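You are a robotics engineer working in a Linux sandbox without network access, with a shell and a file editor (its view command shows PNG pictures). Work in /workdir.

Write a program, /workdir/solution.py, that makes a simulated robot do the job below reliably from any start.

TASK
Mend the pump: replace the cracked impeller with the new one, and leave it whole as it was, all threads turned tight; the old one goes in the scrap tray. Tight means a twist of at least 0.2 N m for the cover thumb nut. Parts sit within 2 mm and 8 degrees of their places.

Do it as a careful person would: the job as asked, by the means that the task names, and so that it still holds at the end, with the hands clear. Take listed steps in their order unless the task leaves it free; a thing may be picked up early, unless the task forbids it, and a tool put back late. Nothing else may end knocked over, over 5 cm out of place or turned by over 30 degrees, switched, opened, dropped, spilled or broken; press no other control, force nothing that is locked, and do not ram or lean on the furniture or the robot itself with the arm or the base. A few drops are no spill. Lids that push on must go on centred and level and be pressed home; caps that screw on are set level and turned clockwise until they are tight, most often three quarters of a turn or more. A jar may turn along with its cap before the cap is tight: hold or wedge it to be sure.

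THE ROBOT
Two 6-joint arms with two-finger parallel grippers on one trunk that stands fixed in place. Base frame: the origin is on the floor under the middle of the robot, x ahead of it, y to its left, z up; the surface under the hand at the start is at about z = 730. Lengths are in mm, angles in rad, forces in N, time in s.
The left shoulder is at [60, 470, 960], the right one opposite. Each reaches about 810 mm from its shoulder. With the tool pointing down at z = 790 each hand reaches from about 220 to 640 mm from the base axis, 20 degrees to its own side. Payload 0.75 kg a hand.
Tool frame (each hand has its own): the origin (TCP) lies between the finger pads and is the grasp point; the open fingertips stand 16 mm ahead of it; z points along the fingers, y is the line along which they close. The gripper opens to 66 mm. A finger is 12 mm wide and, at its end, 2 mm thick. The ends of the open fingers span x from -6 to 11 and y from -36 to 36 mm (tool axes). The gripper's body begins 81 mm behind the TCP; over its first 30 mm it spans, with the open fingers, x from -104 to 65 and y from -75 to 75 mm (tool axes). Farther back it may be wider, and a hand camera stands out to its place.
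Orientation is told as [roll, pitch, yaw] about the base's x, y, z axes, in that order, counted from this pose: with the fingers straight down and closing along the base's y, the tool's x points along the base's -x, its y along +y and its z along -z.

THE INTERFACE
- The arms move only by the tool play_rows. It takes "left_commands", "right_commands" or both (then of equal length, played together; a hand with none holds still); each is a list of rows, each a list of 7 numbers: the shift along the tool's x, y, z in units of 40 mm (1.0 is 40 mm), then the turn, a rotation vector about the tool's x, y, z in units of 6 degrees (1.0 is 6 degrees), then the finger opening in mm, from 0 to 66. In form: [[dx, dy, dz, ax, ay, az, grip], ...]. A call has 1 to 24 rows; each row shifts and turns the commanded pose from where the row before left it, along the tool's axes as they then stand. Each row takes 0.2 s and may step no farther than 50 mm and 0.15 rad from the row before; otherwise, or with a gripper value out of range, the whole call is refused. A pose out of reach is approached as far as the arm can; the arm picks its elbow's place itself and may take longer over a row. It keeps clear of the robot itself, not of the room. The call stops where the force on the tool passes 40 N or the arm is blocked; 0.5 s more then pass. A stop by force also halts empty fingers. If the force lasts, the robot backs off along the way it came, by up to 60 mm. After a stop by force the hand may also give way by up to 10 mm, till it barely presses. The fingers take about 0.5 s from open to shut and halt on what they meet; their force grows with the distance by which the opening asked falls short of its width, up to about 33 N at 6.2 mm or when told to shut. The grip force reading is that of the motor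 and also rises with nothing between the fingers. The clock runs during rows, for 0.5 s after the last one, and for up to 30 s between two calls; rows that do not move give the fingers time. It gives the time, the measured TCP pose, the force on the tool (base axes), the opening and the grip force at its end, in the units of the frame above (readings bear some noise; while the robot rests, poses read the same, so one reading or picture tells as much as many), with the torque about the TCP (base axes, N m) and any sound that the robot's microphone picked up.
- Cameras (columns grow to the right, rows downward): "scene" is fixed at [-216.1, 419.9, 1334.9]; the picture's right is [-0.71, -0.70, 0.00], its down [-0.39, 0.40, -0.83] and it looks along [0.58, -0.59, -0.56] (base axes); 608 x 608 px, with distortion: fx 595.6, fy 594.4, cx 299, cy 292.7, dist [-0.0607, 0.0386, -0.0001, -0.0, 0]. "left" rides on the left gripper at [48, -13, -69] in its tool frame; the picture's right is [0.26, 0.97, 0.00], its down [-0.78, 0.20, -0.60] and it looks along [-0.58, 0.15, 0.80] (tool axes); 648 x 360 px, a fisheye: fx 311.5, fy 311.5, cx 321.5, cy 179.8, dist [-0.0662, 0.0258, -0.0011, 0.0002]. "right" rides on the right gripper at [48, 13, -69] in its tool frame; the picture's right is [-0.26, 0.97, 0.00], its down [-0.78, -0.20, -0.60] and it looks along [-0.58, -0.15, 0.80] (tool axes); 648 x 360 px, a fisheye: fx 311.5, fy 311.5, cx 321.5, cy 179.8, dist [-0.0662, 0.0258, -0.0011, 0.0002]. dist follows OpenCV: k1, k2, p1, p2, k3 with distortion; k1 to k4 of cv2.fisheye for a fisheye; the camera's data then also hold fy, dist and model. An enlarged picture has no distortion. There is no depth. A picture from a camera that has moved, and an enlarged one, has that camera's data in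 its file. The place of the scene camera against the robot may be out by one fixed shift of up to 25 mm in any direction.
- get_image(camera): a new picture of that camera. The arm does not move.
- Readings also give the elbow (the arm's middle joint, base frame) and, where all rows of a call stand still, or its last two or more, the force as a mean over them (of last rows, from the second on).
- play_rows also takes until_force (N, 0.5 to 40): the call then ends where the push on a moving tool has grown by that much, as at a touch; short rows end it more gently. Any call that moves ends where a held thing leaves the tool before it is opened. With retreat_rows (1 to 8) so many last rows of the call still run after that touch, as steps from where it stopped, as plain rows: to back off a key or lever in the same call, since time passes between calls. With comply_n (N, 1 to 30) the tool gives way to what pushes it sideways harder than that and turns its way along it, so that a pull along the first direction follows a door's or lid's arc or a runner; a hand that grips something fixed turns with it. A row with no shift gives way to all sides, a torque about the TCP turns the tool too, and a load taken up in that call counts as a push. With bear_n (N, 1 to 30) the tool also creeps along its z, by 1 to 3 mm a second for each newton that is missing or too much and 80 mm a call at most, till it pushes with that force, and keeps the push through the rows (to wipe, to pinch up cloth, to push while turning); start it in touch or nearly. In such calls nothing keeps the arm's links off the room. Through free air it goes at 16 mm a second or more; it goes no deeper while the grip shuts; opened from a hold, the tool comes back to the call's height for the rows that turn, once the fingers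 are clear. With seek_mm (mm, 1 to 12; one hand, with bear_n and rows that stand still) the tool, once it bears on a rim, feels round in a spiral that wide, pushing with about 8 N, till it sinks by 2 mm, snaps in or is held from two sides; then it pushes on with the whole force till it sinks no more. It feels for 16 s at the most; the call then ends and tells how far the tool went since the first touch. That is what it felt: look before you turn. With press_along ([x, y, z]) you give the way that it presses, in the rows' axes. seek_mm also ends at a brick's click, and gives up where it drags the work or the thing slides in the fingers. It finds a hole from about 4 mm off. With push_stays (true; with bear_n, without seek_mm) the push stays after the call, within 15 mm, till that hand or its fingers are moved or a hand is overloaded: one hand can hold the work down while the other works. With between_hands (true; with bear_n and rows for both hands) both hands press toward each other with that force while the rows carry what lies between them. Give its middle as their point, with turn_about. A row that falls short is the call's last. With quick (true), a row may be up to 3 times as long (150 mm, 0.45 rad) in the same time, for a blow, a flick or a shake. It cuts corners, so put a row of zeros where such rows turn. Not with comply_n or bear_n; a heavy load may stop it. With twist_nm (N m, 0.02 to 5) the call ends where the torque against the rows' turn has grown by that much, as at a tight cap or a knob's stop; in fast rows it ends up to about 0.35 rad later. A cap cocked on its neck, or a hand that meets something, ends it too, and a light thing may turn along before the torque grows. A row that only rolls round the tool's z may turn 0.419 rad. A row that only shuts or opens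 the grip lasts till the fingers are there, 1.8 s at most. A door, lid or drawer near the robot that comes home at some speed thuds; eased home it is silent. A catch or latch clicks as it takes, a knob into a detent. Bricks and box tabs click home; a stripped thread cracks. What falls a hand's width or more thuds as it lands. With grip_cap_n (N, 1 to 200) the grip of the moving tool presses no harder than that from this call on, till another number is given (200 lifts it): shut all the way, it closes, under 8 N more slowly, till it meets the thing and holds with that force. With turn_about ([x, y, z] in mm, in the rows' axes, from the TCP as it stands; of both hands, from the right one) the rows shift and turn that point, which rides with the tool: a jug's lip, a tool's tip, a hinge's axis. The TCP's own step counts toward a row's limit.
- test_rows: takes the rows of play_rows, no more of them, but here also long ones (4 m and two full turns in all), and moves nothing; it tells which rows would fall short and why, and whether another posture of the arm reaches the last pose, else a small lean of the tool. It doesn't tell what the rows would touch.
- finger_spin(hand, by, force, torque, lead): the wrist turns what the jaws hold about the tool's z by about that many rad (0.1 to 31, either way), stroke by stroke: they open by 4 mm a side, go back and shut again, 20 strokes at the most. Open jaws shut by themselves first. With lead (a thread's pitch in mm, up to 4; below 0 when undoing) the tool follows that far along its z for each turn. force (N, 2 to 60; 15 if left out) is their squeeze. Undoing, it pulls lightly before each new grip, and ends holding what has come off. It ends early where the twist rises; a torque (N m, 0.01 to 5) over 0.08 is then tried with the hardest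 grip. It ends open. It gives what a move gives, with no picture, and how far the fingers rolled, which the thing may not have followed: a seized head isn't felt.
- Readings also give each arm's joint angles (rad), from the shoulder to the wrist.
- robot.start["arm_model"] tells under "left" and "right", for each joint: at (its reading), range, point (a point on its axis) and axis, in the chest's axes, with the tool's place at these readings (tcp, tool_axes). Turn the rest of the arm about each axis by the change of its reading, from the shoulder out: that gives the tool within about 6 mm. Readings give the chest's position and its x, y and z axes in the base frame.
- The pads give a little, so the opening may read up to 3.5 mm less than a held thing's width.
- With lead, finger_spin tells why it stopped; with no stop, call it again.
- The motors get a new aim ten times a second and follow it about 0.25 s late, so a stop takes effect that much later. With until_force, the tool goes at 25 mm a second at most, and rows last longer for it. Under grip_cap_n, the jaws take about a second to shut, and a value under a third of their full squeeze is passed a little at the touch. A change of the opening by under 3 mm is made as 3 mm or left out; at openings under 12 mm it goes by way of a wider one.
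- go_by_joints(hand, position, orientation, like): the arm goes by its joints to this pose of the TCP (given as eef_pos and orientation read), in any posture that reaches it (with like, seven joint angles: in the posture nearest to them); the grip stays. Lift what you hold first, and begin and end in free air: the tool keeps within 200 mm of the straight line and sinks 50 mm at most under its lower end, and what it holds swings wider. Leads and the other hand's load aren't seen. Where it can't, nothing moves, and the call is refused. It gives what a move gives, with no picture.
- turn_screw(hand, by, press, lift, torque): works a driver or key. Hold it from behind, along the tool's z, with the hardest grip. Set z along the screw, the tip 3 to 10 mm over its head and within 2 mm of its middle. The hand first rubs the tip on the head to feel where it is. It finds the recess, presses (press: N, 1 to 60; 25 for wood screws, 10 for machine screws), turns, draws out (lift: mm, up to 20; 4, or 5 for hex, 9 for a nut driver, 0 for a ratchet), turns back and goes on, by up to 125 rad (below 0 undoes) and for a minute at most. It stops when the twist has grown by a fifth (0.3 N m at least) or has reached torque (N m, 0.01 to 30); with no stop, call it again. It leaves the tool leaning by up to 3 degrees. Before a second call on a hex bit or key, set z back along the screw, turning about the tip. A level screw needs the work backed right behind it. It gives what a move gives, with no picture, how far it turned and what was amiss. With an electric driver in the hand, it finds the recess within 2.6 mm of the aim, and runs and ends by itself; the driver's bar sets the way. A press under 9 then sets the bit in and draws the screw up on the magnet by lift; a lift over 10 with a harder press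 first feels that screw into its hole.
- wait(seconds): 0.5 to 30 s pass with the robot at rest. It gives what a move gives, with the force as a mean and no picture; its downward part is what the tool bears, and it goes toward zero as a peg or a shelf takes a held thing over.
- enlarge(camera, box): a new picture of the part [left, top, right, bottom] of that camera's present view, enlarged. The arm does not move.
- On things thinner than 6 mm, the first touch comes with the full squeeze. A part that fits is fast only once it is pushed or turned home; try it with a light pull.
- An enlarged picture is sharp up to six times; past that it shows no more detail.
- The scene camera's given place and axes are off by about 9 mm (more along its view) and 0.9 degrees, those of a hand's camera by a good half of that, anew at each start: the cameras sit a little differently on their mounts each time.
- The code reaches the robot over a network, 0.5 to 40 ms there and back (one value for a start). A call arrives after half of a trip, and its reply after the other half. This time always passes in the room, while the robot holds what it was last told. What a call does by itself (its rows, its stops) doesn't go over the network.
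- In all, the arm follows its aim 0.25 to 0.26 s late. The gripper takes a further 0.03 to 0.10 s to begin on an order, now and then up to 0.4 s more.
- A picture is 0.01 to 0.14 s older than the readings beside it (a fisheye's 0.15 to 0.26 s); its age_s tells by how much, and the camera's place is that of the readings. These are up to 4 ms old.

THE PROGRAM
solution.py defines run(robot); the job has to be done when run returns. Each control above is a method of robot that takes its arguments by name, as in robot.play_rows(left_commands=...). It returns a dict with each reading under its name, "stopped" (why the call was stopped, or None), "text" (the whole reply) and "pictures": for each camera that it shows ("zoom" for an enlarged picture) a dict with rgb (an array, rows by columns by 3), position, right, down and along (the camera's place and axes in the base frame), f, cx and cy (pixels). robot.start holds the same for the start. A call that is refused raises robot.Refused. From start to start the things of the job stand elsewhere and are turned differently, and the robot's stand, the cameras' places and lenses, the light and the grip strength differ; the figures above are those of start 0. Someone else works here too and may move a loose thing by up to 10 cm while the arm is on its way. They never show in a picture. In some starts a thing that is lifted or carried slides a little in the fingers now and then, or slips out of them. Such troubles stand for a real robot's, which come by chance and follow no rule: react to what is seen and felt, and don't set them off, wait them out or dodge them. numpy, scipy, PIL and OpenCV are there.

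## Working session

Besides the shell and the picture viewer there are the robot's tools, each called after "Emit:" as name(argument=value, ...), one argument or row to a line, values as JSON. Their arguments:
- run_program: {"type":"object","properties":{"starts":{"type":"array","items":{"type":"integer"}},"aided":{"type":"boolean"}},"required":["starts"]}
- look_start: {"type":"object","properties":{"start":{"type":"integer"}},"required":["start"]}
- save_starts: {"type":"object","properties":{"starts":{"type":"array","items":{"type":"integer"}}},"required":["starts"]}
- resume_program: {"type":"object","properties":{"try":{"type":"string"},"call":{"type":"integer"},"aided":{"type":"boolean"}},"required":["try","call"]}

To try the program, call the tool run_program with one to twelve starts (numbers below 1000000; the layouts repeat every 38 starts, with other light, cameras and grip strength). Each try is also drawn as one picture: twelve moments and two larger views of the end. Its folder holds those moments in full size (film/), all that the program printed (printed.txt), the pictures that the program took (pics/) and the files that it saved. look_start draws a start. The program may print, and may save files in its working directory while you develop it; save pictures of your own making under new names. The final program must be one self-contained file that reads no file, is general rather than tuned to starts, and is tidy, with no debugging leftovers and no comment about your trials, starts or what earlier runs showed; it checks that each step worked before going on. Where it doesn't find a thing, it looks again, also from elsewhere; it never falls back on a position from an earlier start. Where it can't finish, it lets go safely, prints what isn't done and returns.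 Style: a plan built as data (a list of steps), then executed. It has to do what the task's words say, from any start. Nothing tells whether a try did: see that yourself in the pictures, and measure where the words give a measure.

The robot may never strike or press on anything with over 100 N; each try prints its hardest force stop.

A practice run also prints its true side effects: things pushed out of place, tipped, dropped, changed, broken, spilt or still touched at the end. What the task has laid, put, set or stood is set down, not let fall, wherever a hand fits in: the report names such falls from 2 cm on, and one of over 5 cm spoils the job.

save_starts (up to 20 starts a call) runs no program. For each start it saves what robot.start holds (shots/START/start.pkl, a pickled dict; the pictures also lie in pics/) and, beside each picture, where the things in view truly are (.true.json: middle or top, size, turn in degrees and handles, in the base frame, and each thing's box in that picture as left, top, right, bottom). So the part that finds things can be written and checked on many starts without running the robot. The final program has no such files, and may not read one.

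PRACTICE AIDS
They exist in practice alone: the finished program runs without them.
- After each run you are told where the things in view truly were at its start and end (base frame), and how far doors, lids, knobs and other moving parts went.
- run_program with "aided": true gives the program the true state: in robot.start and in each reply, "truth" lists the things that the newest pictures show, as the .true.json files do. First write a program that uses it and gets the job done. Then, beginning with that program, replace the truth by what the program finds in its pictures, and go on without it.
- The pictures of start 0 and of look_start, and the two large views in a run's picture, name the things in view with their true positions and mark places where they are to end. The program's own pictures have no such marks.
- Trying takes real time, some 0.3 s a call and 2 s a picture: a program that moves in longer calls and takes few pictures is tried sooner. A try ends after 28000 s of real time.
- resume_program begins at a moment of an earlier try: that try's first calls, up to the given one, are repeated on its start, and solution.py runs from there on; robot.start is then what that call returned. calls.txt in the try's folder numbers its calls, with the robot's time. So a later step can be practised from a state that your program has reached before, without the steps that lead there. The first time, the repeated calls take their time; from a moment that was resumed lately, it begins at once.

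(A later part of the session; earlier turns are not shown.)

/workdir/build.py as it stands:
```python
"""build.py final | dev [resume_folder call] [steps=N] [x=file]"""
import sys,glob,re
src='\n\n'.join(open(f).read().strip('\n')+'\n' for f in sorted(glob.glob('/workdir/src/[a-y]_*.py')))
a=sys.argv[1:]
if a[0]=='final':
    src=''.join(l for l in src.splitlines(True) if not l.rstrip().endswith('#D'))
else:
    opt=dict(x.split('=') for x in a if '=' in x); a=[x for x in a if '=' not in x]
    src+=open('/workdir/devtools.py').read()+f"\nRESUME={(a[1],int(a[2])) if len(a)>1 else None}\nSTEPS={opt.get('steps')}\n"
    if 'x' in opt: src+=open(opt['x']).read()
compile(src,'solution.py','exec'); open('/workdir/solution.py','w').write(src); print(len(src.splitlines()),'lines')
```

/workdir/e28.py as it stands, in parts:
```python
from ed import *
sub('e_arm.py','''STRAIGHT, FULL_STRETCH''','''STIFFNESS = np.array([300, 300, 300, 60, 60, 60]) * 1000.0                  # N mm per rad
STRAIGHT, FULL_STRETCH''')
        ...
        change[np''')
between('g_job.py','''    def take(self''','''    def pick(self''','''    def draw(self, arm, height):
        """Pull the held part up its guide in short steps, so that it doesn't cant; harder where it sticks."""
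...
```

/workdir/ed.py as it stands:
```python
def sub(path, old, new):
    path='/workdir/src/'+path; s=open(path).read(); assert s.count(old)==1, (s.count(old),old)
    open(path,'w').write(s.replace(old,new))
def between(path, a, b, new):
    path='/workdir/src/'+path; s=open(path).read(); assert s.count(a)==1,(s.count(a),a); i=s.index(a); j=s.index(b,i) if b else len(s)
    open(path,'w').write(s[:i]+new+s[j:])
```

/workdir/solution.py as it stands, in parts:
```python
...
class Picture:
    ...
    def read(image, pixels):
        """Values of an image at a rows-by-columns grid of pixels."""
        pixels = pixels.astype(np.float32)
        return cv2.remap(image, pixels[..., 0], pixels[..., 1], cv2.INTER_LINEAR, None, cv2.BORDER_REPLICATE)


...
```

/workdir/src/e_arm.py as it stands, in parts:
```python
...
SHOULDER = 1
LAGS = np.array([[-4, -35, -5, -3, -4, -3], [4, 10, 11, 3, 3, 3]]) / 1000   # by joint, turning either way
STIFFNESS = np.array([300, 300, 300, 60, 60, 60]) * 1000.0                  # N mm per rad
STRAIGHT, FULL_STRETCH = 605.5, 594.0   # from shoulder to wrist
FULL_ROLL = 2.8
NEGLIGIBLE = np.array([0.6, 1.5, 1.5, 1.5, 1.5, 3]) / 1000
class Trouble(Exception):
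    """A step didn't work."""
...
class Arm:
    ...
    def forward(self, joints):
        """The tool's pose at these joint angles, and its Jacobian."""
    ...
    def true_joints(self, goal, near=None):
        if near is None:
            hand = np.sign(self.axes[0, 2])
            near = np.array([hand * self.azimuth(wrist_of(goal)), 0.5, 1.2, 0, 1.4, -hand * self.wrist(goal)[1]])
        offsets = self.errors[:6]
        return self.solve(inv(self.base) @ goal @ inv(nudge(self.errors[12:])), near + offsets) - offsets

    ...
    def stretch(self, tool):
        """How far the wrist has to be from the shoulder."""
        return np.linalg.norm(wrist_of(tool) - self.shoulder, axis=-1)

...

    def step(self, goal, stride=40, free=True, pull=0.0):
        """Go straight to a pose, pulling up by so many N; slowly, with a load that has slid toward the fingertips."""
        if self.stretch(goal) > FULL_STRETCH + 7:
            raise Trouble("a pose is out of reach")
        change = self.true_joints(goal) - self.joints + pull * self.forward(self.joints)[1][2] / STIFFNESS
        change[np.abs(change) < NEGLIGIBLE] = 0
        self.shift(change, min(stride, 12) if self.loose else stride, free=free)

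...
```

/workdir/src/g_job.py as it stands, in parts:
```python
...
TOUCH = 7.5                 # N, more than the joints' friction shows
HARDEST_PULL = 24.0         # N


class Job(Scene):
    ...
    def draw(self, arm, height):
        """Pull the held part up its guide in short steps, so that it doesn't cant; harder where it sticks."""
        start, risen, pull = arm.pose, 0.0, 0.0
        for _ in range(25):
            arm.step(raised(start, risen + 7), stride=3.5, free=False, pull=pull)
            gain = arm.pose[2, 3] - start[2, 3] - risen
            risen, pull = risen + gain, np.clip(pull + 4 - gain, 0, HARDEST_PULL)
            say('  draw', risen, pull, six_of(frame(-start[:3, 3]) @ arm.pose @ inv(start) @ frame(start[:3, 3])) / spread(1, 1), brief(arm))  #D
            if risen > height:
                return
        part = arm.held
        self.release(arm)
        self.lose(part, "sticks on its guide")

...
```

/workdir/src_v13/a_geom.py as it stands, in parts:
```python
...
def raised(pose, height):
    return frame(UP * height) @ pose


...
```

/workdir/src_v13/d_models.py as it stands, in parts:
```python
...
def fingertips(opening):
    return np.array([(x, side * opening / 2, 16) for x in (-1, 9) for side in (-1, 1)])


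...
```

```bash
cd /workdir && cut -c1-230 runs/052_start252/dev.txt | head -40
```

```text
[160 0s] choose cracked impeller 21.89 ('left', '(408.5,96.0,734.0 y6.7 t0.0)', 'leans', array([0.36, 0.36]))
[165 294s] l pump OK 0.85/519 arm [ 0.2  0.3  0.8 -0.  -0.1  0. ]  
[168 296s] l pump OK 0.85/623 arm [ 0.2  0.1 -0.  -0.  -0.2 -0. ]  
[170 299s]    settled 1 [-0.17  0.5   1.02] [-0.34 -0.11  0.11]
[171 300s] grip cracked impeller F=[1.8, -2.3, 0.4] M=[0.09, 0.05, 0.02] open=16.1 ff=33.0 lag=[ 2. -7. -2. -2. -3.  3.]
[172 301s]   draw 4.2 0.0 [ 0.03 -0.36  4.2   0.2   0.11 -0.04] F=[-1.0, 2.4, -4.5] M=[-0.17, -0.15, -0.05] open=16.4 ff=33.0 lag=[  2. -30.  -4.  -1.   3.   3.]
[173 303s]   draw 4.31 3.89 [-0.42  0.41  4.31  0.53  0.34 -0.09] F=[3.1, -4.1, -9.5] M=[-0.56, -0.32, -0.02] open=16.4 ff=33.7 lag=[  2. -37.  14.  -2.   2.   4.]
[174 305s]   draw 4.69 7.51 [ 0.12 -0.26  4.69  0.27  0.09 -0.03] F=[3.1, -3.7, -5.6] M=[-0.05, -0.1, -0.02] open=16.4 ff=32.6 lag=[  2. -44.   7.   0.  -9.   2.]
[175 307s]   draw 7.59 8.61 [ 0.28 -0.4   7.59  0.37  0.15 -0.06] F=[2.1, -3.1, -6.8] M=[0.61, 0.3, 0.02] open=16.4 ff=33.2 lag=[  2. -51.  -7.   0. -24.   3.]
[176 309s]   draw 8.18 12.01 [ 0.17 -0.5   8.18  0.38  0.15  0.05] F=[-1.9, 3.4, -9.0] M=[0.15, -0.03, 0.03] open=16.4 ff=33.2 lag=[  1. -56.  -6.   1. -20.  -0.]
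[177 312s]   draw 10.51 13.69 [ 0.45 -0.64 10.51  0.3   0.3   0.1 ] F=[-1.4, 1.7, -9.1] M=[0.39, 0.26, -0.01] open=16.4 ff=32.7 lag=[  2. -62. -10.   0. -29.   1.]
[178 315s]   draw 12.37 15.82 [ 0.85 -1.14 12.37  0.32  0.01 -0.04] F=[-0.9, 0.2, -8.2] M=[0.6, 0.31, -0.04] open=16.4 ff=33.0 lag=[  1. -67. -12.  -1. -28.   1.]
[179 318s]   draw 14.98 17.22 [ 1.75 -2.26 14.98  0.02 -0.02  0.14] F=[-6.1, 9.6, -11.7] M=[0.17, 0.06, 0.02] open=16.4 ff=33.1 lag=[  1. -74.  -9.   2. -29.  -1.]
[180 321s]   draw 18.89 17.3 [ 2.36 -3.5  18.89 -0.3  -0.05  0.09] F=[-5.5, 6.5, -13.0] M=[0.13, 0.03, -0.02] open=16.4 ff=33.0 lag=[  2. -78.  -5.  -1. -30.   2.]
[181 325s]   draw 21.45 18.75 [ 2.45 -4.   21.45 -0.26 -0.39 -0.03] F=[7.7, -12.7, -8.5] M=[0.67, 0.33, 0.03] open=16.4 ff=33.0 lag=[  1. -80.  -3.  -1. -24.   0.]
[182 328s]   draw 23.9 20.3 [ 2.47 -4.93 23.9  -0.68 -0.18  0.06] F=[3.4, -8.3, -10.8] M=[0.63, 0.31, -0.01] open=16.4 ff=33.4 lag=[  1. -83. -10.  -4. -21.   2.]
[183 332s]   draw 28.09 20.11 [ 3.51 -6.84 28.09 -1.19 -0.6  -0.22] F=[9.3, -17.1, -9.6] M=[0.47, 0.48, -0.04] open=16.4 ff=33.6 lag=[  1. -86. -11.  -9. -14.   7.]
[184 336s]   draw 62.95 0.0 [  7.29 -10.44  62.95  -3.39  -2.2    0.05] F=[0.8, 0.1, -5.0] M=[-0.25, -0.06, 0.0] open=16.4 ff=33.3 lag=[  2. -42.  -1.  -5.  -5.   3.]
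[187 339s] l hold cracked impeller 0.89/179 waist [ 4.4  0.  11.1] change [-0.4 10.  -0.1] (398.7,-57.2,853.4 y0.0 t6.4) T(406,-64,875 y0 t8) open 16.4
[187 339s] l pump OK 0.88/65 arm [ 0.3 -0.2  0.1  0.   0.   0. ]  
[187 339s] choose cracked impeller 11.57 ('left', '(408.5,96.0,734.0 y-8.3 t0.0)', 'leans', array([0.53, 0.53]))
[190 342s] l hold cracked impeller 0.86/156 waist [ 4.2 -0.  11.2] change [-0.1  0.8 -0. ] (293.0,48.1,855.8 y9.2 t31.5) T(306,35,873 y9 t32) open 16.4
[190 342s] l pump OK 0.90/167 arm [ 0.2 -0.3  0.   0.  -0.1  0. ]  
[190 342s] l resight scrap tray OK 0.98/127 arm [-0.1  0.1  0.3  0.1 -0.  -0. ] (408.2,97.2,730.1 y37.3 t0.0) T(415,92,741 y-143 t0)
[190 342s] choose cracked impeller 12.21 ('left', '(408.2,97.2,734.1 y37.3 t0.0)', 'leans', array([0.54, 0.54]))
[195 348s] l hold cracked impeller 0.89/181 waist [ 4.2  0.  11.3] change [-0.1  0.2 -0.1] (409.1,93.2,762.3 y37.6 t0.4) T(415,90,783 y38 t0) open 16.4
[195 348s] l pump OK 0.67/147 arm [ 1.4  1.1 -0.1 -0.3  0.2  0. ]  
[195 348s] l still scrap tray OK 0.86/105 arm [-0.1 -0.  -0.1 -0.1 -0.   0.1] (407.3,98.2,730.0 y37.4 t0.0) T(415,92,741 y-143 t0)
[197 352s] down cracked impeller 0.41 F=[-2.3, 1.2, 7.5] M=[0.16, 0.13, 0.1] open=16.4 ff=32.9 lag=[-1. 19.  5. -2.  1.  1.]
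[201 356s] l pump OK 0.80/133 arm [ 0.3  0.3 -0.3 -0.1  0.1 -0. ]  
[201 356s] l resight cracked impeller OK 0.90/194 arm [ 0.  -0.1  0.2  0.1 -0.  -0. ] (407.6,95.6,734.1 y37.3 t0.0) T(415,90,756 y37 t0)
[201 356s] DONE put the cracked impeller in the scrap tray cpu 2.69
```

```bash
cd /workdir && cat > e29.py <<'EOF'
from ed import *
sub('e_arm.py','''STIFFNESS = np.array([300, 300, 300, 60, 60, 60]) * 1000.0                  # N mm per rad
''','')
between('e_arm.py','''    def step(self, goal''','''        change[np.abs(change) < NEGLIGIBLE] = 0''','''    def step(self, goal, stride=40, free=True, heave=0.0):
        """Go straight to a pose; slowly, with a load that has slid toward the fingertips.

        heave: how much higher the shoulder, which gives way most under a pull, is to aim.
        """
        if self.stretch(goal) > FULL_STRETCH + 7:
            raise Trouble("a pose is out of reach")
        change = self.true_joints(goal) - self.joints
        change[SHOULDER] += heave / self.forward(self.joints)[1][2, SHOULDER]
''')
sub('g_job.py','''        start, risen, pull = arm.pose, 0.0, 0.0
        for _ in range(25):
            arm.step(raised(start, risen + 7), stride=3.5, free=False, pull=pull)
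''','''        start, risen, heave = arm.pose, 0.0, 3.0
        for _ in range(25):
            arm.step(raised(start, risen + 5), stride=4, free=False, heave=heave)
''')
sub('g_job.py','''risen, pull = risen + gain, np.clip(pull + 4 - gain, 0, HARDEST_PULL)''','''risen, heave = risen + gain, np.clip(heave + 4.5 - gain, 0, LONGEST_HEAVE)''')
sub('g_job.py',"risen, pull, six","risen, heave, six")
sub('g_job.py','''HARDEST_PULL = 24.0         # N
''','''LONGEST_HEAVE = 35.0        # makes a pull of about 20 N
''')
EOF
python e29.py && python build.py dev 051_start252 160 steps=1
```

```text
1891 lines
```

Emit:
resume_program(
  try="051_start252",
  call=160,
  aided=true,
)

```text
start 252: the program ran to its end; ended at 338 s after 39 calls; force stops 0; side effects: none; picture: runs/053_start252/film.png
truly, at the start (base frame, mm): new impeller middle [260.0, -98.0, 752.0], turned -46.0 degrees; pump cover middle [400.0, -55.0, 821.0], turned -90.0 degrees; cover thumb nut middle [400.0, -1.0, 822.0], turned -90.0 degrees; cover thumb nut middle [400.0, -109.0, 822.0], turned -90.0 degrees; pump scrap top [415.0, 92.0, 734.0], turned 127.0 degrees; scrap tray middle [415.0, 92.0, 741.0], turned 127.0 degrees; black lead boot middle [475.0, -481.0, 754.0], turned 0.0 degrees
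truly, at the end (base frame, mm): new impeller middle [260.0, -98.0, 752.0], turned -46.0 degrees; pump cover middle [397.0, -277.0, 741.0], turned 179.0 degrees; cover thumb nut middle [424.0, -206.0, 737.0], turned 162.0 degrees; cover thumb nut middle [366.0, -204.0, 737.0], turned 130.0 degrees; cracked impeller middle [413.0, 89.0, 756.0], turned -83.0 degrees; pump scrap top [416.0, 92.0, 734.0], turned 127.0 degrees; scrap tray middle [416.0, 92.0, 741.0], turned 127.0 degrees; leaflet middle [714.0, -114.0, 856.0], turned -85.0 degrees; black lead boot middle [475.0, -481.0, 754.0], turned 0.0 degrees; red lead boot middle [475.0, -605.0, 754.0], turned 0.0 degrees; black coil lead middle [590.0, -481.0, 752.0]
The pump is mended.
```

```bash
cd /workdir && cut -c1-230 runs/053_start252/dev.txt | head -22
```

```text
[160 0s] choose cracked impeller 21.89 ('left', '(408.5,96.0,734.0 y6.7 t0.0)', 'leans', array([0.36, 0.36]))
[165 293s] l pump OK 0.85/520 arm [ 0.2  0.4  0.9 -0.1 -0.   0. ]  
[168 296s] l pump OK 0.84/605 arm [ 0.   0.1 -0.1  0.  -0.1 -0. ]  
[172 301s]    settled 3 [-0.47 -0.49  0.04] [-0.3   0.1   0.31]
[173 302s] grip cracked impeller F=[-0.9, 2.2, -0.3] M=[-0.21, -0.07, -0.03] open=16.1 ff=33.1 lag=[ 2. -6.  2.  7. -2. -3.]
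[174 304s]   draw 0.3 7.2 [-0.13  0.29  0.3   0.15  0.08 -0.01] F=[2.0, -2.8, -5.6] M=[-0.36, -0.26, -0.02] open=16.4 ff=32.9 lag=[  2. -34.  -6.   7.  11.  -3.]
[175 305s]   draw 2.11 9.89 [-0.16  0.16  2.11  0.23  0.18 -0.05] F=[8.0, -12.4, -6.5] M=[-0.02, -0.11, 0.03] open=16.4 ff=32.9 lag=[  2. -40.  -0.   6.   3.  -2.]
[176 307s]   draw 2.44 14.06 [-0.14  0.44  2.44  0.03  0.32  0.11] F=[10.1, -15.5, -8.1] M=[-0.38, -0.28, 0.01] open=16.4 ff=33.1 lag=[  3. -44.   6.   2.  11.  -2.]
[177 309s]   draw 9.67 11.33 [ 0.1  -0.19  9.67  0.21 -0.18 -0.13] F=[0.2, -0.8, -5.7] M=[-0.21, -0.1, 0.02] open=16.4 ff=33.0 lag=[  3. -43.   2.   4.  -4.  -4.]
[178 311s]   draw 10.98 14.52 [-0.44  0.08 10.98  0.48 -0.1  -0.42] F=[11.1, -15.6, -8.3] M=[-0.17, -0.16, 0.02] open=16.4 ff=33.1 lag=[  2. -48.   7.   7.   3.   1.]
[179 313s]   draw 11.48 18.52 [-0.43  0.18 11.48  0.34 -0.05 -0.17] F=[8.7, -12.4, -9.0] M=[-0.39, -0.26, 0.04] open=16.4 ff=33.1 lag=[  3. -52.   8.   6.   5.   3.]
[180 315s]   draw 12.27 22.23 [-0.63  0.59 12.27  0.39 -0.15 -0.13] F=[13.9, -21.6, -9.5] M=[-0.06, -0.14, -0.03] open=16.4 ff=32.8 lag=[  2. -56.   4.   9.  10.   0.]
[181 317s]   draw 31.82 7.18 [ 0.19 -2.47 31.82 -0.99 -0.44  0.01] F=[7.5, -12.0, -3.4] M=[0.26, 0.1, -0.03] open=16.4 ff=33.0 lag=[  3. -36.   1.  -0.  -2.   1.]
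[185 321s] l hold cracked impeller 0.89/194 waist [ 3.1  0.1 13.3] change [-0.2 -1.   0.5] (391.7,-50.4,837.9 y-0.5 t0.3) T(398,-54,860 y0 t0) open 16.4
[185 321s] l pump OK 0.93/186 arm [ 0.1 -0.3  0.4  0.   0.1  0. ]  
[185 321s] choose cracked impeller 4.74 ('left', '(408.5,96.0,734.0 y6.7 t0.0)', 'leans', array([0.34, 0.34]))
[189 325s] l hold cracked impeller 0.85/162 waist [ 3.2 -0.  13. ] change [-0.2 -0.2 -0. ] (297.6,38.9,854.3 y11.3 t19.0) T(308,29,874 y11 t19) open 16.4
[189 325s] l pump OK 0.90/154 arm [ 0.1 -0.3 -0.1  0.  -0.1  0. ]  
[189 325s] l resight scrap tray OK 0.96/138 arm [-0.1  0.1  0.2  0.1 -0.  -0. ] (408.3,96.8,730.1 y37.1 t0.0) T(415,92,741 y-143 t0)
[189 325s] choose cracked impeller 4.64 ('left', '(408.3,96.8,734.1 y7.1 t0.0)', 'leans', array([0.33, 0.33]))
[193 330s] l hold cracked impeller 0.86/195 waist [ 3.2  0.  13.2] change [-0.  -0.  -0.1] (410.7,93.2,763.4 y7.6 t0.8) T(417,90,785 y8 t1) open 16.4
[193 330s] l pump OK 0.75/118 arm [ 0.2 -0.3  0.6 -0.1  0.   0.1]  
```

```bash
cd /workdir && cp -r src src_v14 && python build.py dev && python -c "print([s%38 for s in (290,271,274,284)])"
```

```text
1891 lines
[24, 5, 8, 18]
```

Emit:
run_program(
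  starts=[290,271,274,284],
)

```text
start 290: the program ran to its end; ended at 755 s after 490 calls; force stops 0; side effects: none; picture: runs/054_start290/film.png
truly, at the start (base frame, mm): new impeller middle [260.0, -98.0, 752.0], turned -46.0 degrees; pump cover middle [400.0, -55.0, 821.0], turned -90.0 degrees; cover thumb nut middle [400.0, -1.0, 822.0], turned -90.0 degrees; cover thumb nut middle [400.0, -109.0, 822.0], turned -90.0 degrees; pump scrap top [415.0, 92.0, 734.0], turned 127.0 degrees; scrap tray middle [415.0, 92.0, 741.0], turned 127.0 degrees; black lead boot middle [475.0, -481.0, 754.0], turned 0.0 degrees; leaflet middle [714.0, -114.0, 856.0], turned -85.0 degrees; red lead boot middle [475.0, -543.0, 754.0], turned 0.0 degrees
truly, at the end (base frame, mm): new impeller middle [400.0, -55.0, 804.0], turned 30.0 degrees; pump cover middle [401.0, -55.0, 821.0], turned -90.0 degrees; cover thumb nut middle [400.0, -1.0, 822.0], turned 28.0 degrees; cover thumb nut middle [400.0, -109.0, 822.0], turned 139.0 degrees; cracked impeller middle [428.0, 86.0, 756.0], turned -68.0 degrees; pump scrap top [416.0, 92.0, 734.0], turned 127.0 degrees; black lead boot middle [475.0, -481.0, 754.0], turned 0.0 degrees; black coil lead middle [590.0, -481.0, 752.0]; scrap tray middle [416.0, 92.0, 741.0], turned 127.0 degrees
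The pump is mended.

start 271: the program ran to its end; ended at 717 s after 477 calls; force stops 0; side effects: none; picture: runs/054_start271/film.png
truly, at the start (base frame, mm): new impeller middle [411.0, -136.0, 752.0], turned -131.0 degrees; pump cover middle [450.0, -5.0, 821.0], turned -90.0 degrees; cover thumb nut middle [450.0, 49.0, 822.0], turned -90.0 degrees; cover thumb nut middle [450.0, -59.0, 822.0], turned -90.0 degrees; pump scrap top [440.0, 145.0, 734.0], turned -90.0 degrees; scrap tray middle [440.0, 145.0, 741.0], turned -90.0 degrees
truly, at the end (base frame, mm): pump cover middle [450.0, -4.0, 821.0], turned -90.0 degrees; cover thumb nut middle [450.0, 49.0, 822.0], turned 104.0 degrees; cover thumb nut middle [450.0, -59.0, 822.0], turned 66.0 degrees; cracked impeller middle [440.0, 144.0, 756.0], turned -90.0 degrees; pump scrap top [441.0, 144.0, 734.0], turned -90.0 degrees; black lead boot middle [525.0, -431.0, 754.0], turned 0.0 degrees; red lead boot middle [525.0, -493.0, 754.0], turned 0.0 degrees; red lead boot middle [525.0, -555.0, 754.0], turned 0.0 degrees; scrap tray middle [441.0, 144.0, 741.0], turned -90.0 degrees
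The pump is mended.

start 274: the program ran to its end; ended at 1273 s after 802 calls; force stops 0; side effects: none; picture: runs/054_start274/film.png
truly, at the start (base frame, mm): new impeller middle [473.0, -46.0, 752.0], turned -53.0 degrees; pump cover middle [500.0, 95.0, 821.0], turned -90.0 degrees; cover thumb nut middle [500.0, 149.0, 822.0], turned -90.0 degrees; cover thumb nut middle [500.0, 41.0, 822.0], turned -90.0 degrees; pump scrap top [542.0, 236.0, 734.0], turned 84.0 degrees; scrap tray middle [542.0, 236.0, 741.0], turned 84.0 degrees
truly, at the end (base frame, mm): pump cover middle [501.0, 94.0, 821.0], turned -90.0 degrees; cover thumb nut middle [500.0, 149.0, 822.0], turned -179.0 degrees; cover thumb nut middle [500.0, 41.0, 822.0], turned 11.0 degrees; cracked impeller middle [541.0, 233.0, 756.0], turned -66.0 degrees; pump scrap top [545.0, 235.0, 734.0], turned 84.0 degrees; red lead boot middle [575.0, -393.0, 754.0], turned 0.0 degrees; black lead boot middle [575.0, -331.0, 754.0], turned 0.0 degrees; red lead boot middle [575.0, -455.0, 754.0], turned 0.0 degrees; scrap tray middle [545.0, 235.0, 741.0], turned 84.0 degrees
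The pump is mended.

start 284: the program ran to its end; ended at 735 s after 486 calls; force stops 0; side effects: none; picture: runs/054_start284/film.png
truly, at the start (base frame, mm): new impeller middle [454.0, -130.0, 752.0], turned 149.0 degrees; pump cover middle [450.0, -5.0, 821.0], turned -90.0 degrees; cover thumb nut middle [450.0, 49.0, 822.0], turned -90.0 degrees; cover thumb nut middle [450.0, -59.0, 822.0], turned -90.0 degrees; pump scrap top [454.0, 130.0, 734.0], turned 88.0 degrees; scrap tray middle [454.0, 130.0, 741.0], turned 88.0 degrees
truly, at the end (base frame, mm): pump cover middle [451.0, -5.0, 821.0], turned -90.0 degrees; cover thumb nut middle [450.0, 49.0, 822.0], turned 129.0 degrees; cover thumb nut middle [450.0, -59.0, 822.0], turned 97.0 degrees; cracked impeller middle [452.0, 128.0, 756.0], turned -92.0 degrees; pump scrap top [455.0, 129.0, 734.0], turned 88.0 degrees; black lead boot middle [525.0, -431.0, 754.0], turned 0.0 degrees; red lead boot middle [525.0, -493.0, 754.0], turned 0.0 degrees; red lead boot middle [525.0, -555.0, 754.0], turned 0.0 degrees; scrap tray middle [455.0, 129.0, 741.0], turned 88.0 degrees
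The pump is mended.
```

```bash
cd /workdir; for d in runs/054_*; do echo == $d; grep "draw\|TROUBLE" $d/dev.txt | cut -c1-110; grep -m1 "hold cover" $d/dev.txt | cut -c1-120; grep -m1 "hold cracked" $d/dev.txt | cut -c1-130; done
```

```text
== runs/054_start271
[161 279s]   draw 0.66 6.84 [-0.6  -0.58  0.66 -0.36  0.03  0.07] F=[7.4, 8.8, -6.9] M=[0.04, -0.04, 0.05] ope
[162 281s]   draw 5.12 6.88 [-0.08 -0.19  5.12  0.01 -0.16 -0.03] F=[7.1, 8.0, -5.4] M=[0.08, -0.15, -0.02] op
[163 282s]   draw 6.2 10.3 [-0.58 -0.78  6.2  -0.24 -0.08  0.06] F=[4.7, 6.2, -9.3] M=[0.24, -0.23, 0.0] open=
[164 284s]   draw 10.09 10.91 [-0.63 -0.69 10.09 -0.13  0.11  0.05] F=[0.6, 1.5, -8.1] M=[0.15, -0.18, 0.04] o
[165 286s]   draw 18.47 7.03 [ 0.1   0.   18.47  0.24 -0.24  0.1 ] F=[7.5, 10.0, -5.5] M=[0.08, 0.0, 0.02] ope
[192 320s]   draw 3.18 4.32 [ 0.07 -0.04  3.18  0.19  0.21 -0.09] F=[-1.1, 1.8, -4.0] M=[-0.17, -0.2, -0.07] o
[193 321s]   draw 3.86 8.14 [-0.16 -0.25  3.86  0.31  0.1  -0.1 ] F=[6.2, -7.8, -6.5] M=[-0.28, -0.34, 0.0] op
[194 323s]   draw 4.17 12.33 [-0.25 -0.06  4.17  0.27  0.3  -0.04] F=[7.7, -10.5, -7.3] M=[-0.13, -0.27, 0.01]
[195 325s]   draw 9.08 11.92 [-0.37 -0.16  9.08  0.19  0.13 -0.21] F=[6.4, -8.2, -5.5] M=[-0.14, -0.18, 0.01] 
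[196 327s]   draw 10.65 14.85 [-0.9   0.62 10.65  0.38  0.18 -0.19] F=[9.2, -13.4, -8.4] M=[-0.14, -0.11, 0.0]
[197 329s]   draw 17.75 12.25 [-0.34  0.1  17.75  0.3   0.11 -0.1 ] F=[-0.3, 0.9, -6.3] M=[-0.11, -0.11, -0.01
[198 331s]   draw 27.74 6.76 [ 0.16 -0.98 27.74 -0.3  -0.11 -0.1 ] F=[9.7, -13.4, -2.3] M=[0.11, 0.14, 0.01] o
[199 332s]   draw 30.98 8.02 [-0.08  0.07 30.98  0.02  0.24  0.26] F=[1.9, -3.5, -5.0] M=[-0.11, -0.05, -0.01]
[169 290s] r hold cover 0.96/186 waist [ 3.1 -0.1 11.2] change [ 0.3 -0.  -0. ] (446.3,-22.1,835.1 y-0.2 t2.1)  open 28.
[203 336s] l hold cracked impeller 0.86/195 waist [ 2.7 -0.  12.8] change [-0.2 -2.4 -0.2] (449.9,-12.3,837.9 y0.3 t0.6)  open 16.
== runs/054_start274
[291 515s]   draw 4.8 2.7 [ 0.17 -0.03  4.8   0.18  0.23  0.06] F=[0.8, 0.1, -4.8] M=[-0.04, -0.01, 0.03] open
[292 516s]   draw 5.11 6.89 [-0.97  0.94  5.11  0.51  0.62 -0.02] F=[0.2, -1.3, -6.1] M=[-0.1, -0.23, 0.04] op
[293 518s]   draw 7.42 9.08 [-0.24  0.35  7.42  0.16  0.39 -0.03] F=[10.1, -7.8, -5.0] M=[0.06, 0.18, 0.03] op
[294 520s]   draw 9.22 11.78 [ 0.36 -0.15  9.22  0.09  0.3   0.08] F=[5.7, -4.4, -7.3] M=[-0.12, -0.07, 0.02] 
[295 522s]   draw 10.12 15.38 [ 0.26 -0.15 10.12  0.05  0.26  0.02] F=[10.1, -9.4, -7.1] M=[-0.03, -0.1, -0.03
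[296 524s]   draw 19.51 10.49 [-0.96  1.14 19.51  0.17  0.24 -0.01] F=[-0.4, 0.2, -8.1] M=[-0.19, -0.13, 0.0] 
[326 559s]   draw 1.4 6.1 [-0.12  0.08  1.4   0.15  0.18 -0.03] F=[0.3, -0.4, -8.1] M=[-0.23, -0.35, -0.03] op
[327 561s]   draw 6.09 5.91 [ 0.38 -0.41  6.09  0.04 -0.03  0.08] F=[8.8, -8.7, -3.2] M=[-0.04, 0.03, 0.0] ope
[328 562s]   draw 6.58 9.92 [-0.14  0.08  6.58  0.23  0.11  0.07] F=[5.2, -5.5, -8.8] M=[-0.29, -0.45, -0.01] 
[329 564s]   draw 13.28 7.72 [ 0.08 -0.19 13.28 -0.11 -0.27  0.08] F=[11.4, -9.8, -3.6] M=[-0.14, -0.09, -0.02
[330 566s]   draw 18.08 7.42 [ 0.17 -0.11 18.08 -0.04 -0.18  0.04] F=[7.3, -5.7, -4.9] M=[-0.1, -0.09, -0.05] 
[331 568s]   draw 24.88 5.12 [ 0.06 -0.22 24.88 -0.05 -0.18 -0.  ] F=[7.6, -6.8, -2.1] M=[-0.03, 0.02, 0.03] o
[332 569s]   draw 29.48 5.02 [-0.48  0.64 29.48  0.29  0.22  0.05] F=[-2.5, 1.9, -4.8] M=[-0.13, -0.22, 0.01] 
[300 528s] l hold cover 0.89/190 waist [ 2.8  0.1 11.7] change [0.1 0.2 0.2] (497.3,97.0,843.1 y-0.3 t1.6)  open 28.8
[336 573s] l hold cracked impeller 0.88/220 waist [ 3.7  0.1 13.1] change [ 0.4 -0.2  0.5] (497.1,98.9,838.7 y-0.6 t1.5)  open 16.
== runs/054_start284
[158 276s]   draw 4.81 2.69 [ 0.03  0.01  4.81 -0.22  0.19 -0.05] F=[-4.7, -5.3, -6.4] M=[0.16, -0.19, 0.0] op
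[159 278s]   draw 4.81 7.19 [-0.47 -0.4   4.81 -0.31  0.37 -0.2 ] F=[14.2, 16.3, -2.9] M=[-0.06, 0.12, 0.0] op
[160 280s]   draw 5.01 11.49 [-0.47 -0.49  5.01 -0.26  0.35 -0.08] F=[6.1, 7.3, -5.8] M=[0.16, -0.04, -0.08] o
[161 282s]   draw 5.21 15.79 [-0.47 -0.49  5.21 -0.32  0.25  0.  ] F=[6.8, 7.2, -6.1] M=[-0.07, -0.02, -0.11] 
[162 284s]   draw 10.69 14.81 [ 0.05 -0.17 10.69  0.04 -0.15  0.13] F=[11.6, 13.4, -4.2] M=[-0.12, 0.14, 0.02]
[163 286s]   draw 20.38 9.62 [ 1.29  0.47 20.38  0.07 -0.43  0.3 ] F=[1.1, 1.3, -6.4] M=[0.12, -0.07, -0.06] o
[193 324s]   draw 3.32 4.18 [-0.03 -0.07  3.32  0.2   0.13 -0.06] F=[2.0, -0.6, -3.1] M=[-0.11, -0.22, -0.01] 
[194 326s]   draw 3.62 8.38 [-0.14  0.11  3.62  0.12  0.05 -0.07] F=[14.2, -16.6, -3.7] M=[0.06, -0.08, 0.0] o
[195 327s]   draw 9.83 6.67 [ 0.08 -0.76  9.83  0.28  0.2   0.  ] F=[-2.3, 1.6, -4.2] M=[-0.23, -0.09, 0.02] o
[196 329s]   draw 10.03 10.97 [-0.13 -0.27 10.03  0.28  0.2  -0.  ] F=[4.4, -5.2, -4.1] M=[-0.11, -0.02, -0.02
[197 331s]   draw 11.72 13.78 [-0.01 -0.78 11.72  0.21  0.11  0.  ] F=[5.3, -6.6, -3.8] M=[-0.11, -0.22, -0.04
[198 333s]   draw 14.21 15.79 [ 0.31 -0.89 14.21  0.09  0.06  0.11] F=[10.4, -13.4, -2.7] M=[0.3, 0.14, 0.0] o
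[199 335s]   draw 16.93 17.57 [-0.24 -0.17 16.93  0.29  0.27  0.14] F=[5.7, -6.1, -8.1] M=[-0.32, -0.34, -0.01
[200 337s]   draw 26.56 12.44 [ 0.63 -1.16 26.56 -0.29 -0.22  0.12] F=[7.1, -8.8, -3.2] M=[0.02, 0.03, -0.03] 
[201 339s]   draw 34.22 9.28 [-0.03 -0.82 34.22  0.11  0.03  0.24] F=[-1.2, 2.3, -6.2] M=[-0.22, -0.09, -0.01]
[167 290s] r hold cover 0.93/176 waist [ 2.9  0.1 11.4] change [-0.1  0.4 -0.3] (444.4,-1.4,842.9 y0.7 t1.3)  open 29.6
[205 343s] l hold cracked impeller 0.82/200 waist [ 2.5  0.1 12.1] change [ 0.1 -0.6 -0.1] (442.5,1.2,841.2 y0.1 t0.8)  open 16.8
== runs/054_start290
[168 296s]   draw 0.83 6.67 [-0.21 -0.37  0.83  0.01  0.17  0.01] F=[3.3, 3.3, -7.3] M=[0.23, -0.28, 0.04] ope
[169 298s]   draw 2.42 9.58 [ 0.08 -0.74  2.42 -0.04  0.18  0.02] F=[1.3, 0.9, -8.4] M=[0.26, -0.24, 0.05] ope
[170 300s]   draw 5.11 11.39 [ 0.26 -0.81  5.11 -0.15  0.19  0.05] F=[0.1, -1.3, -7.6] M=[0.26, -0.18, -0.01] 
[171 302s]   draw 8.49 12.51 [ 0.44 -0.77  8.49 -0.26  0.2   0.08] F=[1.9, 2.3, -8.7] M=[0.27, -0.16, -0.01] o
[172 304s]   draw 15.65 9.85 [ 0.25  0.07 15.65  0.13 -0.09 -0.02] F=[7.0, 9.6, -5.5] M=[-0.04, -0.02, -0.02] 
[173 305s]   draw 20.26 9.74 [-0.29 -0.74 20.26 -0.15  0.16 -0.08] F=[7.7, 9.4, -4.2] M=[-0.14, 0.11, -0.01] o
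[202 343s]   draw 1.53 5.97 [-0.27  0.14  1.53  0.24  0.25 -0.3 ] F=[3.1, -5.2, -3.2] M=[-0.04, -0.11, -0.04] 
[203 345s]   draw 1.65 10.35 [-0.55  0.3   1.65  0.37 -0.23 -0.28] F=[11.5, -15.3, -3.1] M=[0.08, 0.11, -0.05]
[204 346s]   draw 4.65 11.85 [-0.4   0.16  4.65  0.47 -0.17 -0.2 ] F=[2.2, -2.5, -4.6] M=[-0.13, -0.15, -0.01]
[205 348s]   draw 5.87 15.13 [-0.34  0.03  5.87  0.52 -0.02 -0.26] F=[1.5, -0.9, -7.7] M=[-0.28, -0.27, -0.02]
[206 350s]   draw 10.78 14.72 [-0.69 -0.08 10.78  0.01 -0.28 -0.18] F=[9.2, -14.0, -3.8] M=[0.23, 0.06, -0.01]
[207 352s]   draw 16.04 13.96 [-0.37 -0.33 16.04  0.19 -0.36 -0.05] F=[7.5, -9.8, -4.1] M=[0.04, -0.06, 0.0] o
[208 354s]   draw 19.62 14.88 [-0.72 -0.25 19.62  0.3  -0.42  0.08] F=[6.5, -11.8, -3.8] M=[0.03, -0.03, -0.03
[209 356s]   draw 26.08 12.92 [-0.95 -1.04 26.08 -0.03 -0.33 -0.25] F=[5.0, -8.3, -4.1] M=[0.02, -0.1, 0.0] op
[210 358s]   draw 31.12 12.38 [-2.24 -1.02 31.12  0.03  0.07 -0.13] F=[8.9, -12.9, -2.0] M=[0.29, 0.1, 0.02] o
[177 309s] r hold cover 0.80/169 waist [ 3.7 -0.  11.1] change [ 0.  -0.3 -0. ] (387.2,-56.5,838.5 y0.0 t1.9)  open 29.6
[214 362s] l hold cracked impeller 0.87/189 waist [ 3.3  0.1 13.3] change [-0.4 -0.4  0.1] (387.1,-45.9,832.0 y-0.2 t1.7)  open 16
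```

```bash
cd /workdir && for d in runs/054_*; do echo == $d; grep -B9 "DONE screw" $d/dev.txt | grep " screw [-0-9]\|seated" | awk '{ if ($3=="screw") printf "%s ", $5; else printf "| seat dz %s\n", $0 }' | cut -c1-150; done; python build.py final && cp solution.py final_v14.py && (python -m pyflakes solution.py 2>&1 | head); awk 'length>120' solution.py | wc -l; grep -n "say(\|report\|#D\|truth\|open(\|pickle" solution.py | head; head -30 solution.py
```

```text
== runs/054_start271
0.04 0.03 -0.01 0.03 0.23 0.41 0.48 | seat dz [386 579s] l seated left thumb nut [-0.14 -0.15  0.34  0.08 -0.01 -0.05] OK 0.93/127 arm [-0.  0.  0.  0
0.04 0.02 0.04 0.32 0.17 0.42 0.23 | seat dz [476 713s] r seated right thumb nut [-0.02 -0.16  0.35  0.06  0.01  0.01] OK 0.78/125 arm [-0. -0.  0. -0
== runs/054_start274
0.06 0.04 0.07 0.21 0.43 0.2 0.29 | seat dz [555 866s] l seated left thumb nut [-0.2  -0.29 -0.27 -0.01  0.02 -0.05] OK 0.75/125 arm [ 0.  0. -0.  0. 
0.11 0.24 0.39 0.45 | seat dz [801 1270s] l seated right thumb nut [ 0.17 -0.1  -0.55 -0.01 -0.02 -0.09] OK 0.88/132 arm [ 0.  0. -0.  0. -0.  0.] (50
== runs/054_start284
0.03 0.02 -0.01 0.23 0.32 0.42 0.38 | seat dz [394 597s] l seated left thumb nut [-0.14 -0.14  0.31 -0.05 -0.11  0.01] OK 0.57/126 arm [-0.  0.  0.  0
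0.02 0.04 0.05 0.01 0.1 0.37 0.43 | seat dz [485 732s] r seated right thumb nut [ 0.09  0.   -0.41  0.09 -0.1   0.22] OK 0.87/129 arm [ 0.  0. -0. -0.
== runs/054_start290
-0.01 0.05 0.01 0.07 0.2 0.43 0.48 | seat dz [410 636s] r seated left thumb nut [ 0.24 -0.14  0.41  0.13  0.24 -0.13] OK 0.88/130 arm [-0. -0.  0. -0.
0.06 0.06 0.04 0.1 0.26 0.4 0.47 | seat dz [489 752s] r seated right thumb nut [ 0.18 -0.05 -0.39  0.11 -0.12 -0.16] OK 0.86/132 arm [ 0.  0. -0. -0. 
1780 lines
python3.13: No module named pyflakes
0
import copy
from contextlib import suppress
from dataclasses import dataclass
from itertools import islice, product

import cv2
import numpy as np
from scipy.ndimage import gaussian_filter1d
from scipy.optimize import least_squares
from scipy.spatial import ConvexHull
from scipy.spatial.transform import Rotation

# ---------------------------------------------------------------- poses

UP = np.array([0.0, 0.0, 1.0])
FINGERS_DOWN = np.diag([-1.0, 1.0, -1.0])
WRIST = 200.0               # how far the wrist is behind the TCP


def turn(vector):
    return Rotation.from_rotvec(vector).as_matrix()


def turn_of(matrix):
    return Rotation.from_matrix(matrix[:3, :3]).as_rotvec()


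def frame(place=(0, 0, 0), axes=None):
    pose = np.eye(4)
    pose[:3, 3] = place
```

```bash
cd /workdir && python - <<'EOF'
import ast,builtins
t=ast.parse(open('solution.py').read())
stores=set(dir(builtins)); loads=set(); attrs=set(); defs=[]
for n in ast.walk(t):
    if isinstance(n,ast.Name): (loads if isinstance(n.ctx,ast.Load) else stores).add(n.id)
    elif isinstance(n,(ast.FunctionDef,ast.ClassDef)): stores.add(n.name); defs.append(n.name)
    elif isinstance(n,ast.arg): stores.add(n.arg)
    elif isinstance(n,ast.alias): stores.add(n.asname or n.name); defs.append(n.asname or n.name)
    elif isinstance(n,ast.ExceptHandler) and n.name: stores.add(n.name)
    elif isinstance(n,ast.Attribute): attrs.add(n.attr)
print('undefined',loads-stores)
print('unused',[d for d in defs if d not in loads|attrs and not d.startswith('__')],[s for s in stores if s.isupper() and s not in loads])
print([s%38 for s in range(400,410)])
EOF
```

```text
undefined set()
unused ['run'] []
[20, 21, 22, 23, 24, 25, 26, 27, 28, 29]
```

Emit:
run_program(
  starts=[400,401,402,403,404],
)

```text
start 400: the program ran to its end; ended at 1198 s after 749 calls; force stops 0; side effects: none; picture: runs/055_start400/film.png
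truly, at the start (base frame, mm): new impeller middle [364.0, 32.0, 752.0], turned 149.0 degrees; pump cover middle [500.0, 95.0, 821.0], turned -90.0 degrees; cover thumb nut middle [500.0, 149.0, 822.0], turned -90.0 degrees; cover thumb nut middle [500.0, 41.0, 822.0], turned -90.0 degrees; pump scrap top [490.0, 245.0, 734.0], turned -90.0 degrees; scrap tray middle [490.0, 245.0, 741.0], turned -90.0 degrees; black lead boot middle [575.0, -331.0, 754.0], turned 0.0 degrees; leaflet middle [707.0, 42.0, 856.0], turned -85.0 degrees; red lead boot middle [575.0, -393.0, 754.0], turned 0.0 degrees
truly, at the end (base frame, mm): pump cover middle [500.0, 94.0, 821.0], turned -90.0 degrees; cover thumb nut middle [500.0, 149.0, 822.0], turned 61.0 degrees; cover thumb nut middle [500.0, 41.0, 822.0], turned -1.0 degrees; cracked impeller middle [490.0, 241.0, 756.0], turned -75.0 degrees; pump scrap top [490.0, 245.0, 734.0], turned -90.0 degrees; scrap tray middle [490.0, 245.0, 741.0], turned -90.0 degrees; red lead boot middle [575.0, -393.0, 754.0], turned 0.0 degrees; black lead boot middle [575.0, -331.0, 754.0], turned 0.0 degrees; red lead boot middle [575.0, -455.0, 754.0], turned 0.0 degrees
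The pump is mended.

start 401: the program ran to its end; ended at 758 s after 504 calls; force stops 0; side effects: none; picture: runs/055_start401/film.png
truly, at the start (base frame, mm): new impeller middle [240.0, -7.0, 752.0], turned 105.0 degrees; pump cover middle [400.0, 95.0, 821.0], turned -90.0 degrees; cover thumb nut middle [400.0, 149.0, 822.0], turned -90.0 degrees; cover thumb nut middle [400.0, 41.0, 822.0], turned -90.0 degrees; pump scrap top [424.0, 243.0, 734.0], turned 18.0 degrees; scrap tray middle [424.0, 243.0, 741.0], turned 18.0 degrees; black lead boot middle [475.0, -331.0, 754.0], turned 0.0 degrees; red lead boot middle [475.0, -393.0, 754.0], turned 0.0 degrees; black coil lead middle [590.0, -331.0, 752.0]; leaflet middle [741.0, 46.0, 856.0], turned -97.0 degrees
truly, at the end (base frame, mm): pump cover middle [400.0, 95.0, 821.0], turned -90.0 degrees; cover thumb nut middle [400.0, 149.0, 822.0], turned 75.0 degrees; cover thumb nut middle [400.0, 41.0, 822.0], turned 50.0 degrees; cracked impeller middle [423.0, 240.0, 756.0], turned -72.0 degrees; pump scrap top [425.0, 243.0, 734.0], turned 18.0 degrees; red lead boot middle [475.0, -393.0, 754.0], turned 0.0 degrees; black lead boot middle [475.0, -331.0, 754.0], turned 0.0 degrees; red lead boot middle [475.0, -455.0, 754.0], turned 0.0 degrees; scrap tray middle [425.0, 243.0, 741.0], turned 18.0 degrees; black coil lead middle [590.0, -331.0, 752.0]; red spark plug lead middle [608.0, -393.0, 750.0]
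The pump is mended.

start 402: the program ran to its end; ended at 744 s after 503 calls; force stops 0; side effects: none; picture: runs/055_start402/film.png
truly, at the start (base frame, mm): new impeller middle [349.0, -55.0, 752.0], turned 10.0 degrees; pump cover middle [450.0, 95.0, 821.0], turned -90.0 degrees; cover thumb nut middle [450.0, 149.0, 822.0], turned -90.0 degrees; cover thumb nut middle [450.0, 41.0, 822.0], turned -90.0 degrees; pump scrap top [489.0, -95.0, 734.0], turned 61.0 degrees; scrap tray middle [489.0, -95.0, 741.0], turned 61.0 degrees; black lead boot middle [525.0, -331.0, 754.0], turned 0.0 degrees; red lead boot middle [525.0, -393.0, 754.0], turned 0.0 degrees
truly, at the end (base frame, mm): pump cover middle [450.0, 94.0, 821.0], turned -90.0 degrees; cover thumb nut middle [450.0, 149.0, 822.0], turned 77.0 degrees; cover thumb nut middle [450.0, 41.0, 822.0], turned 122.0 degrees; cracked impeller middle [490.0, -95.0, 756.0], turned -166.0 degrees; pump scrap top [489.0, -95.0, 734.0], turned 61.0 degrees; red lead boot middle [525.0, -393.0, 754.0], turned 0.0 degrees; black lead boot middle [525.0, -331.0, 754.0], turned 0.0 degrees; red lead boot middle [525.0, -455.0, 754.0], turned 0.0 degrees
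The pump is mended.

start 403: the program ran to its end; ended at 734 s after 481 calls; force stops 0; side effects: none; picture: runs/055_start403/film.png
truly, at the start (base frame, mm): new impeller middle [476.0, 199.0, 752.0], turned -74.0 degrees; pump cover middle [350.0, 95.0, 821.0], turned -90.0 degrees; cover thumb nut middle [350.0, 149.0, 822.0], turned -90.0 degrees; cover thumb nut middle [350.0, 41.0, 822.0], turned -90.0 degrees; pump scrap top [353.0, 228.0, 734.0], turned 0.0 degrees; scrap tray middle [353.0, 228.0, 741.0], turned 0.0 degrees; leaflet middle [644.0, 101.0, 856.0], turned -92.0 degrees; black lead boot middle [425.0, -331.0, 754.0], turned 0.0 degrees; black coil lead middle [540.0, -331.0, 752.0]; red lead boot middle [425.0, -393.0, 754.0], turned 0.0 degrees
truly, at the end (base frame, mm): pump cover middle [350.0, 96.0, 821.0], turned -90.0 degrees; cover thumb nut middle [350.0, 149.0, 822.0], turned -168.0 degrees; cover thumb nut middle [350.0, 41.0, 822.0], turned 142.0 degrees; cracked impeller middle [354.0, 226.0, 756.0], turned -89.0 degrees; pump scrap top [353.0, 228.0, 734.0], turned 0.0 degrees; red lead boot middle [425.0, -393.0, 754.0], turned 0.0 degrees; black lead boot middle [425.0, -331.0, 754.0], turned 0.0 degrees; red lead boot middle [425.0, -455.0, 754.0], turned 0.0 degrees; scrap tray middle [353.0, 228.0, 741.0], turned 0.0 degrees; black coil lead middle [540.0, -331.0, 752.0]; red spark plug lead middle [558.0, -393.0, 750.0]; red spark plug lead middle [558.0, -455.0, 750.0]
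The pump is mended.

start 404: the program ran to its end; ended at 752 s after 498 calls; force stops 0; side effects: none; picture: runs/055_start404/film.png
truly, at the start (base frame, mm): new impeller middle [260.0, -98.0, 752.0], turned -46.0 degrees; pump cover middle [400.0, -55.0, 821.0], turned -90.0 degrees; cover thumb nut middle [400.0, -1.0, 822.0], turned -90.0 degrees; cover thumb nut middle [400.0, -109.0, 822.0], turned -90.0 degrees; pump scrap top [415.0, 92.0, 734.0], turned 127.0 degrees; scrap tray middle [415.0, 92.0, 741.0], turned 127.0 degrees
truly, at the end (base frame, mm): new impeller middle [400.0, -55.0, 804.0], turned 150.0 degrees; pump cover middle [401.0, -55.0, 821.0], turned -90.0 degrees; cover thumb nut middle [400.0, -1.0, 822.0], turned 123.0 degrees; cover thumb nut middle [400.0, -109.0, 822.0], turned 137.0 degrees; cracked impeller middle [415.0, 92.0, 756.0], turned -83.0 degrees; pump scrap top [417.0, 92.0, 734.0], turned 127.0 degrees; black lead boot middle [475.0, -481.0, 754.0], turned 0.0 degrees; red lead boot middle [475.0, -543.0, 754.0], turned 0.0 degrees; black coil lead middle [590.0, -481.0, 752.0]; scrap tray middle [417.0, 92.0, 741.0], turned 127.0 degrees
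The pump is mended.
```

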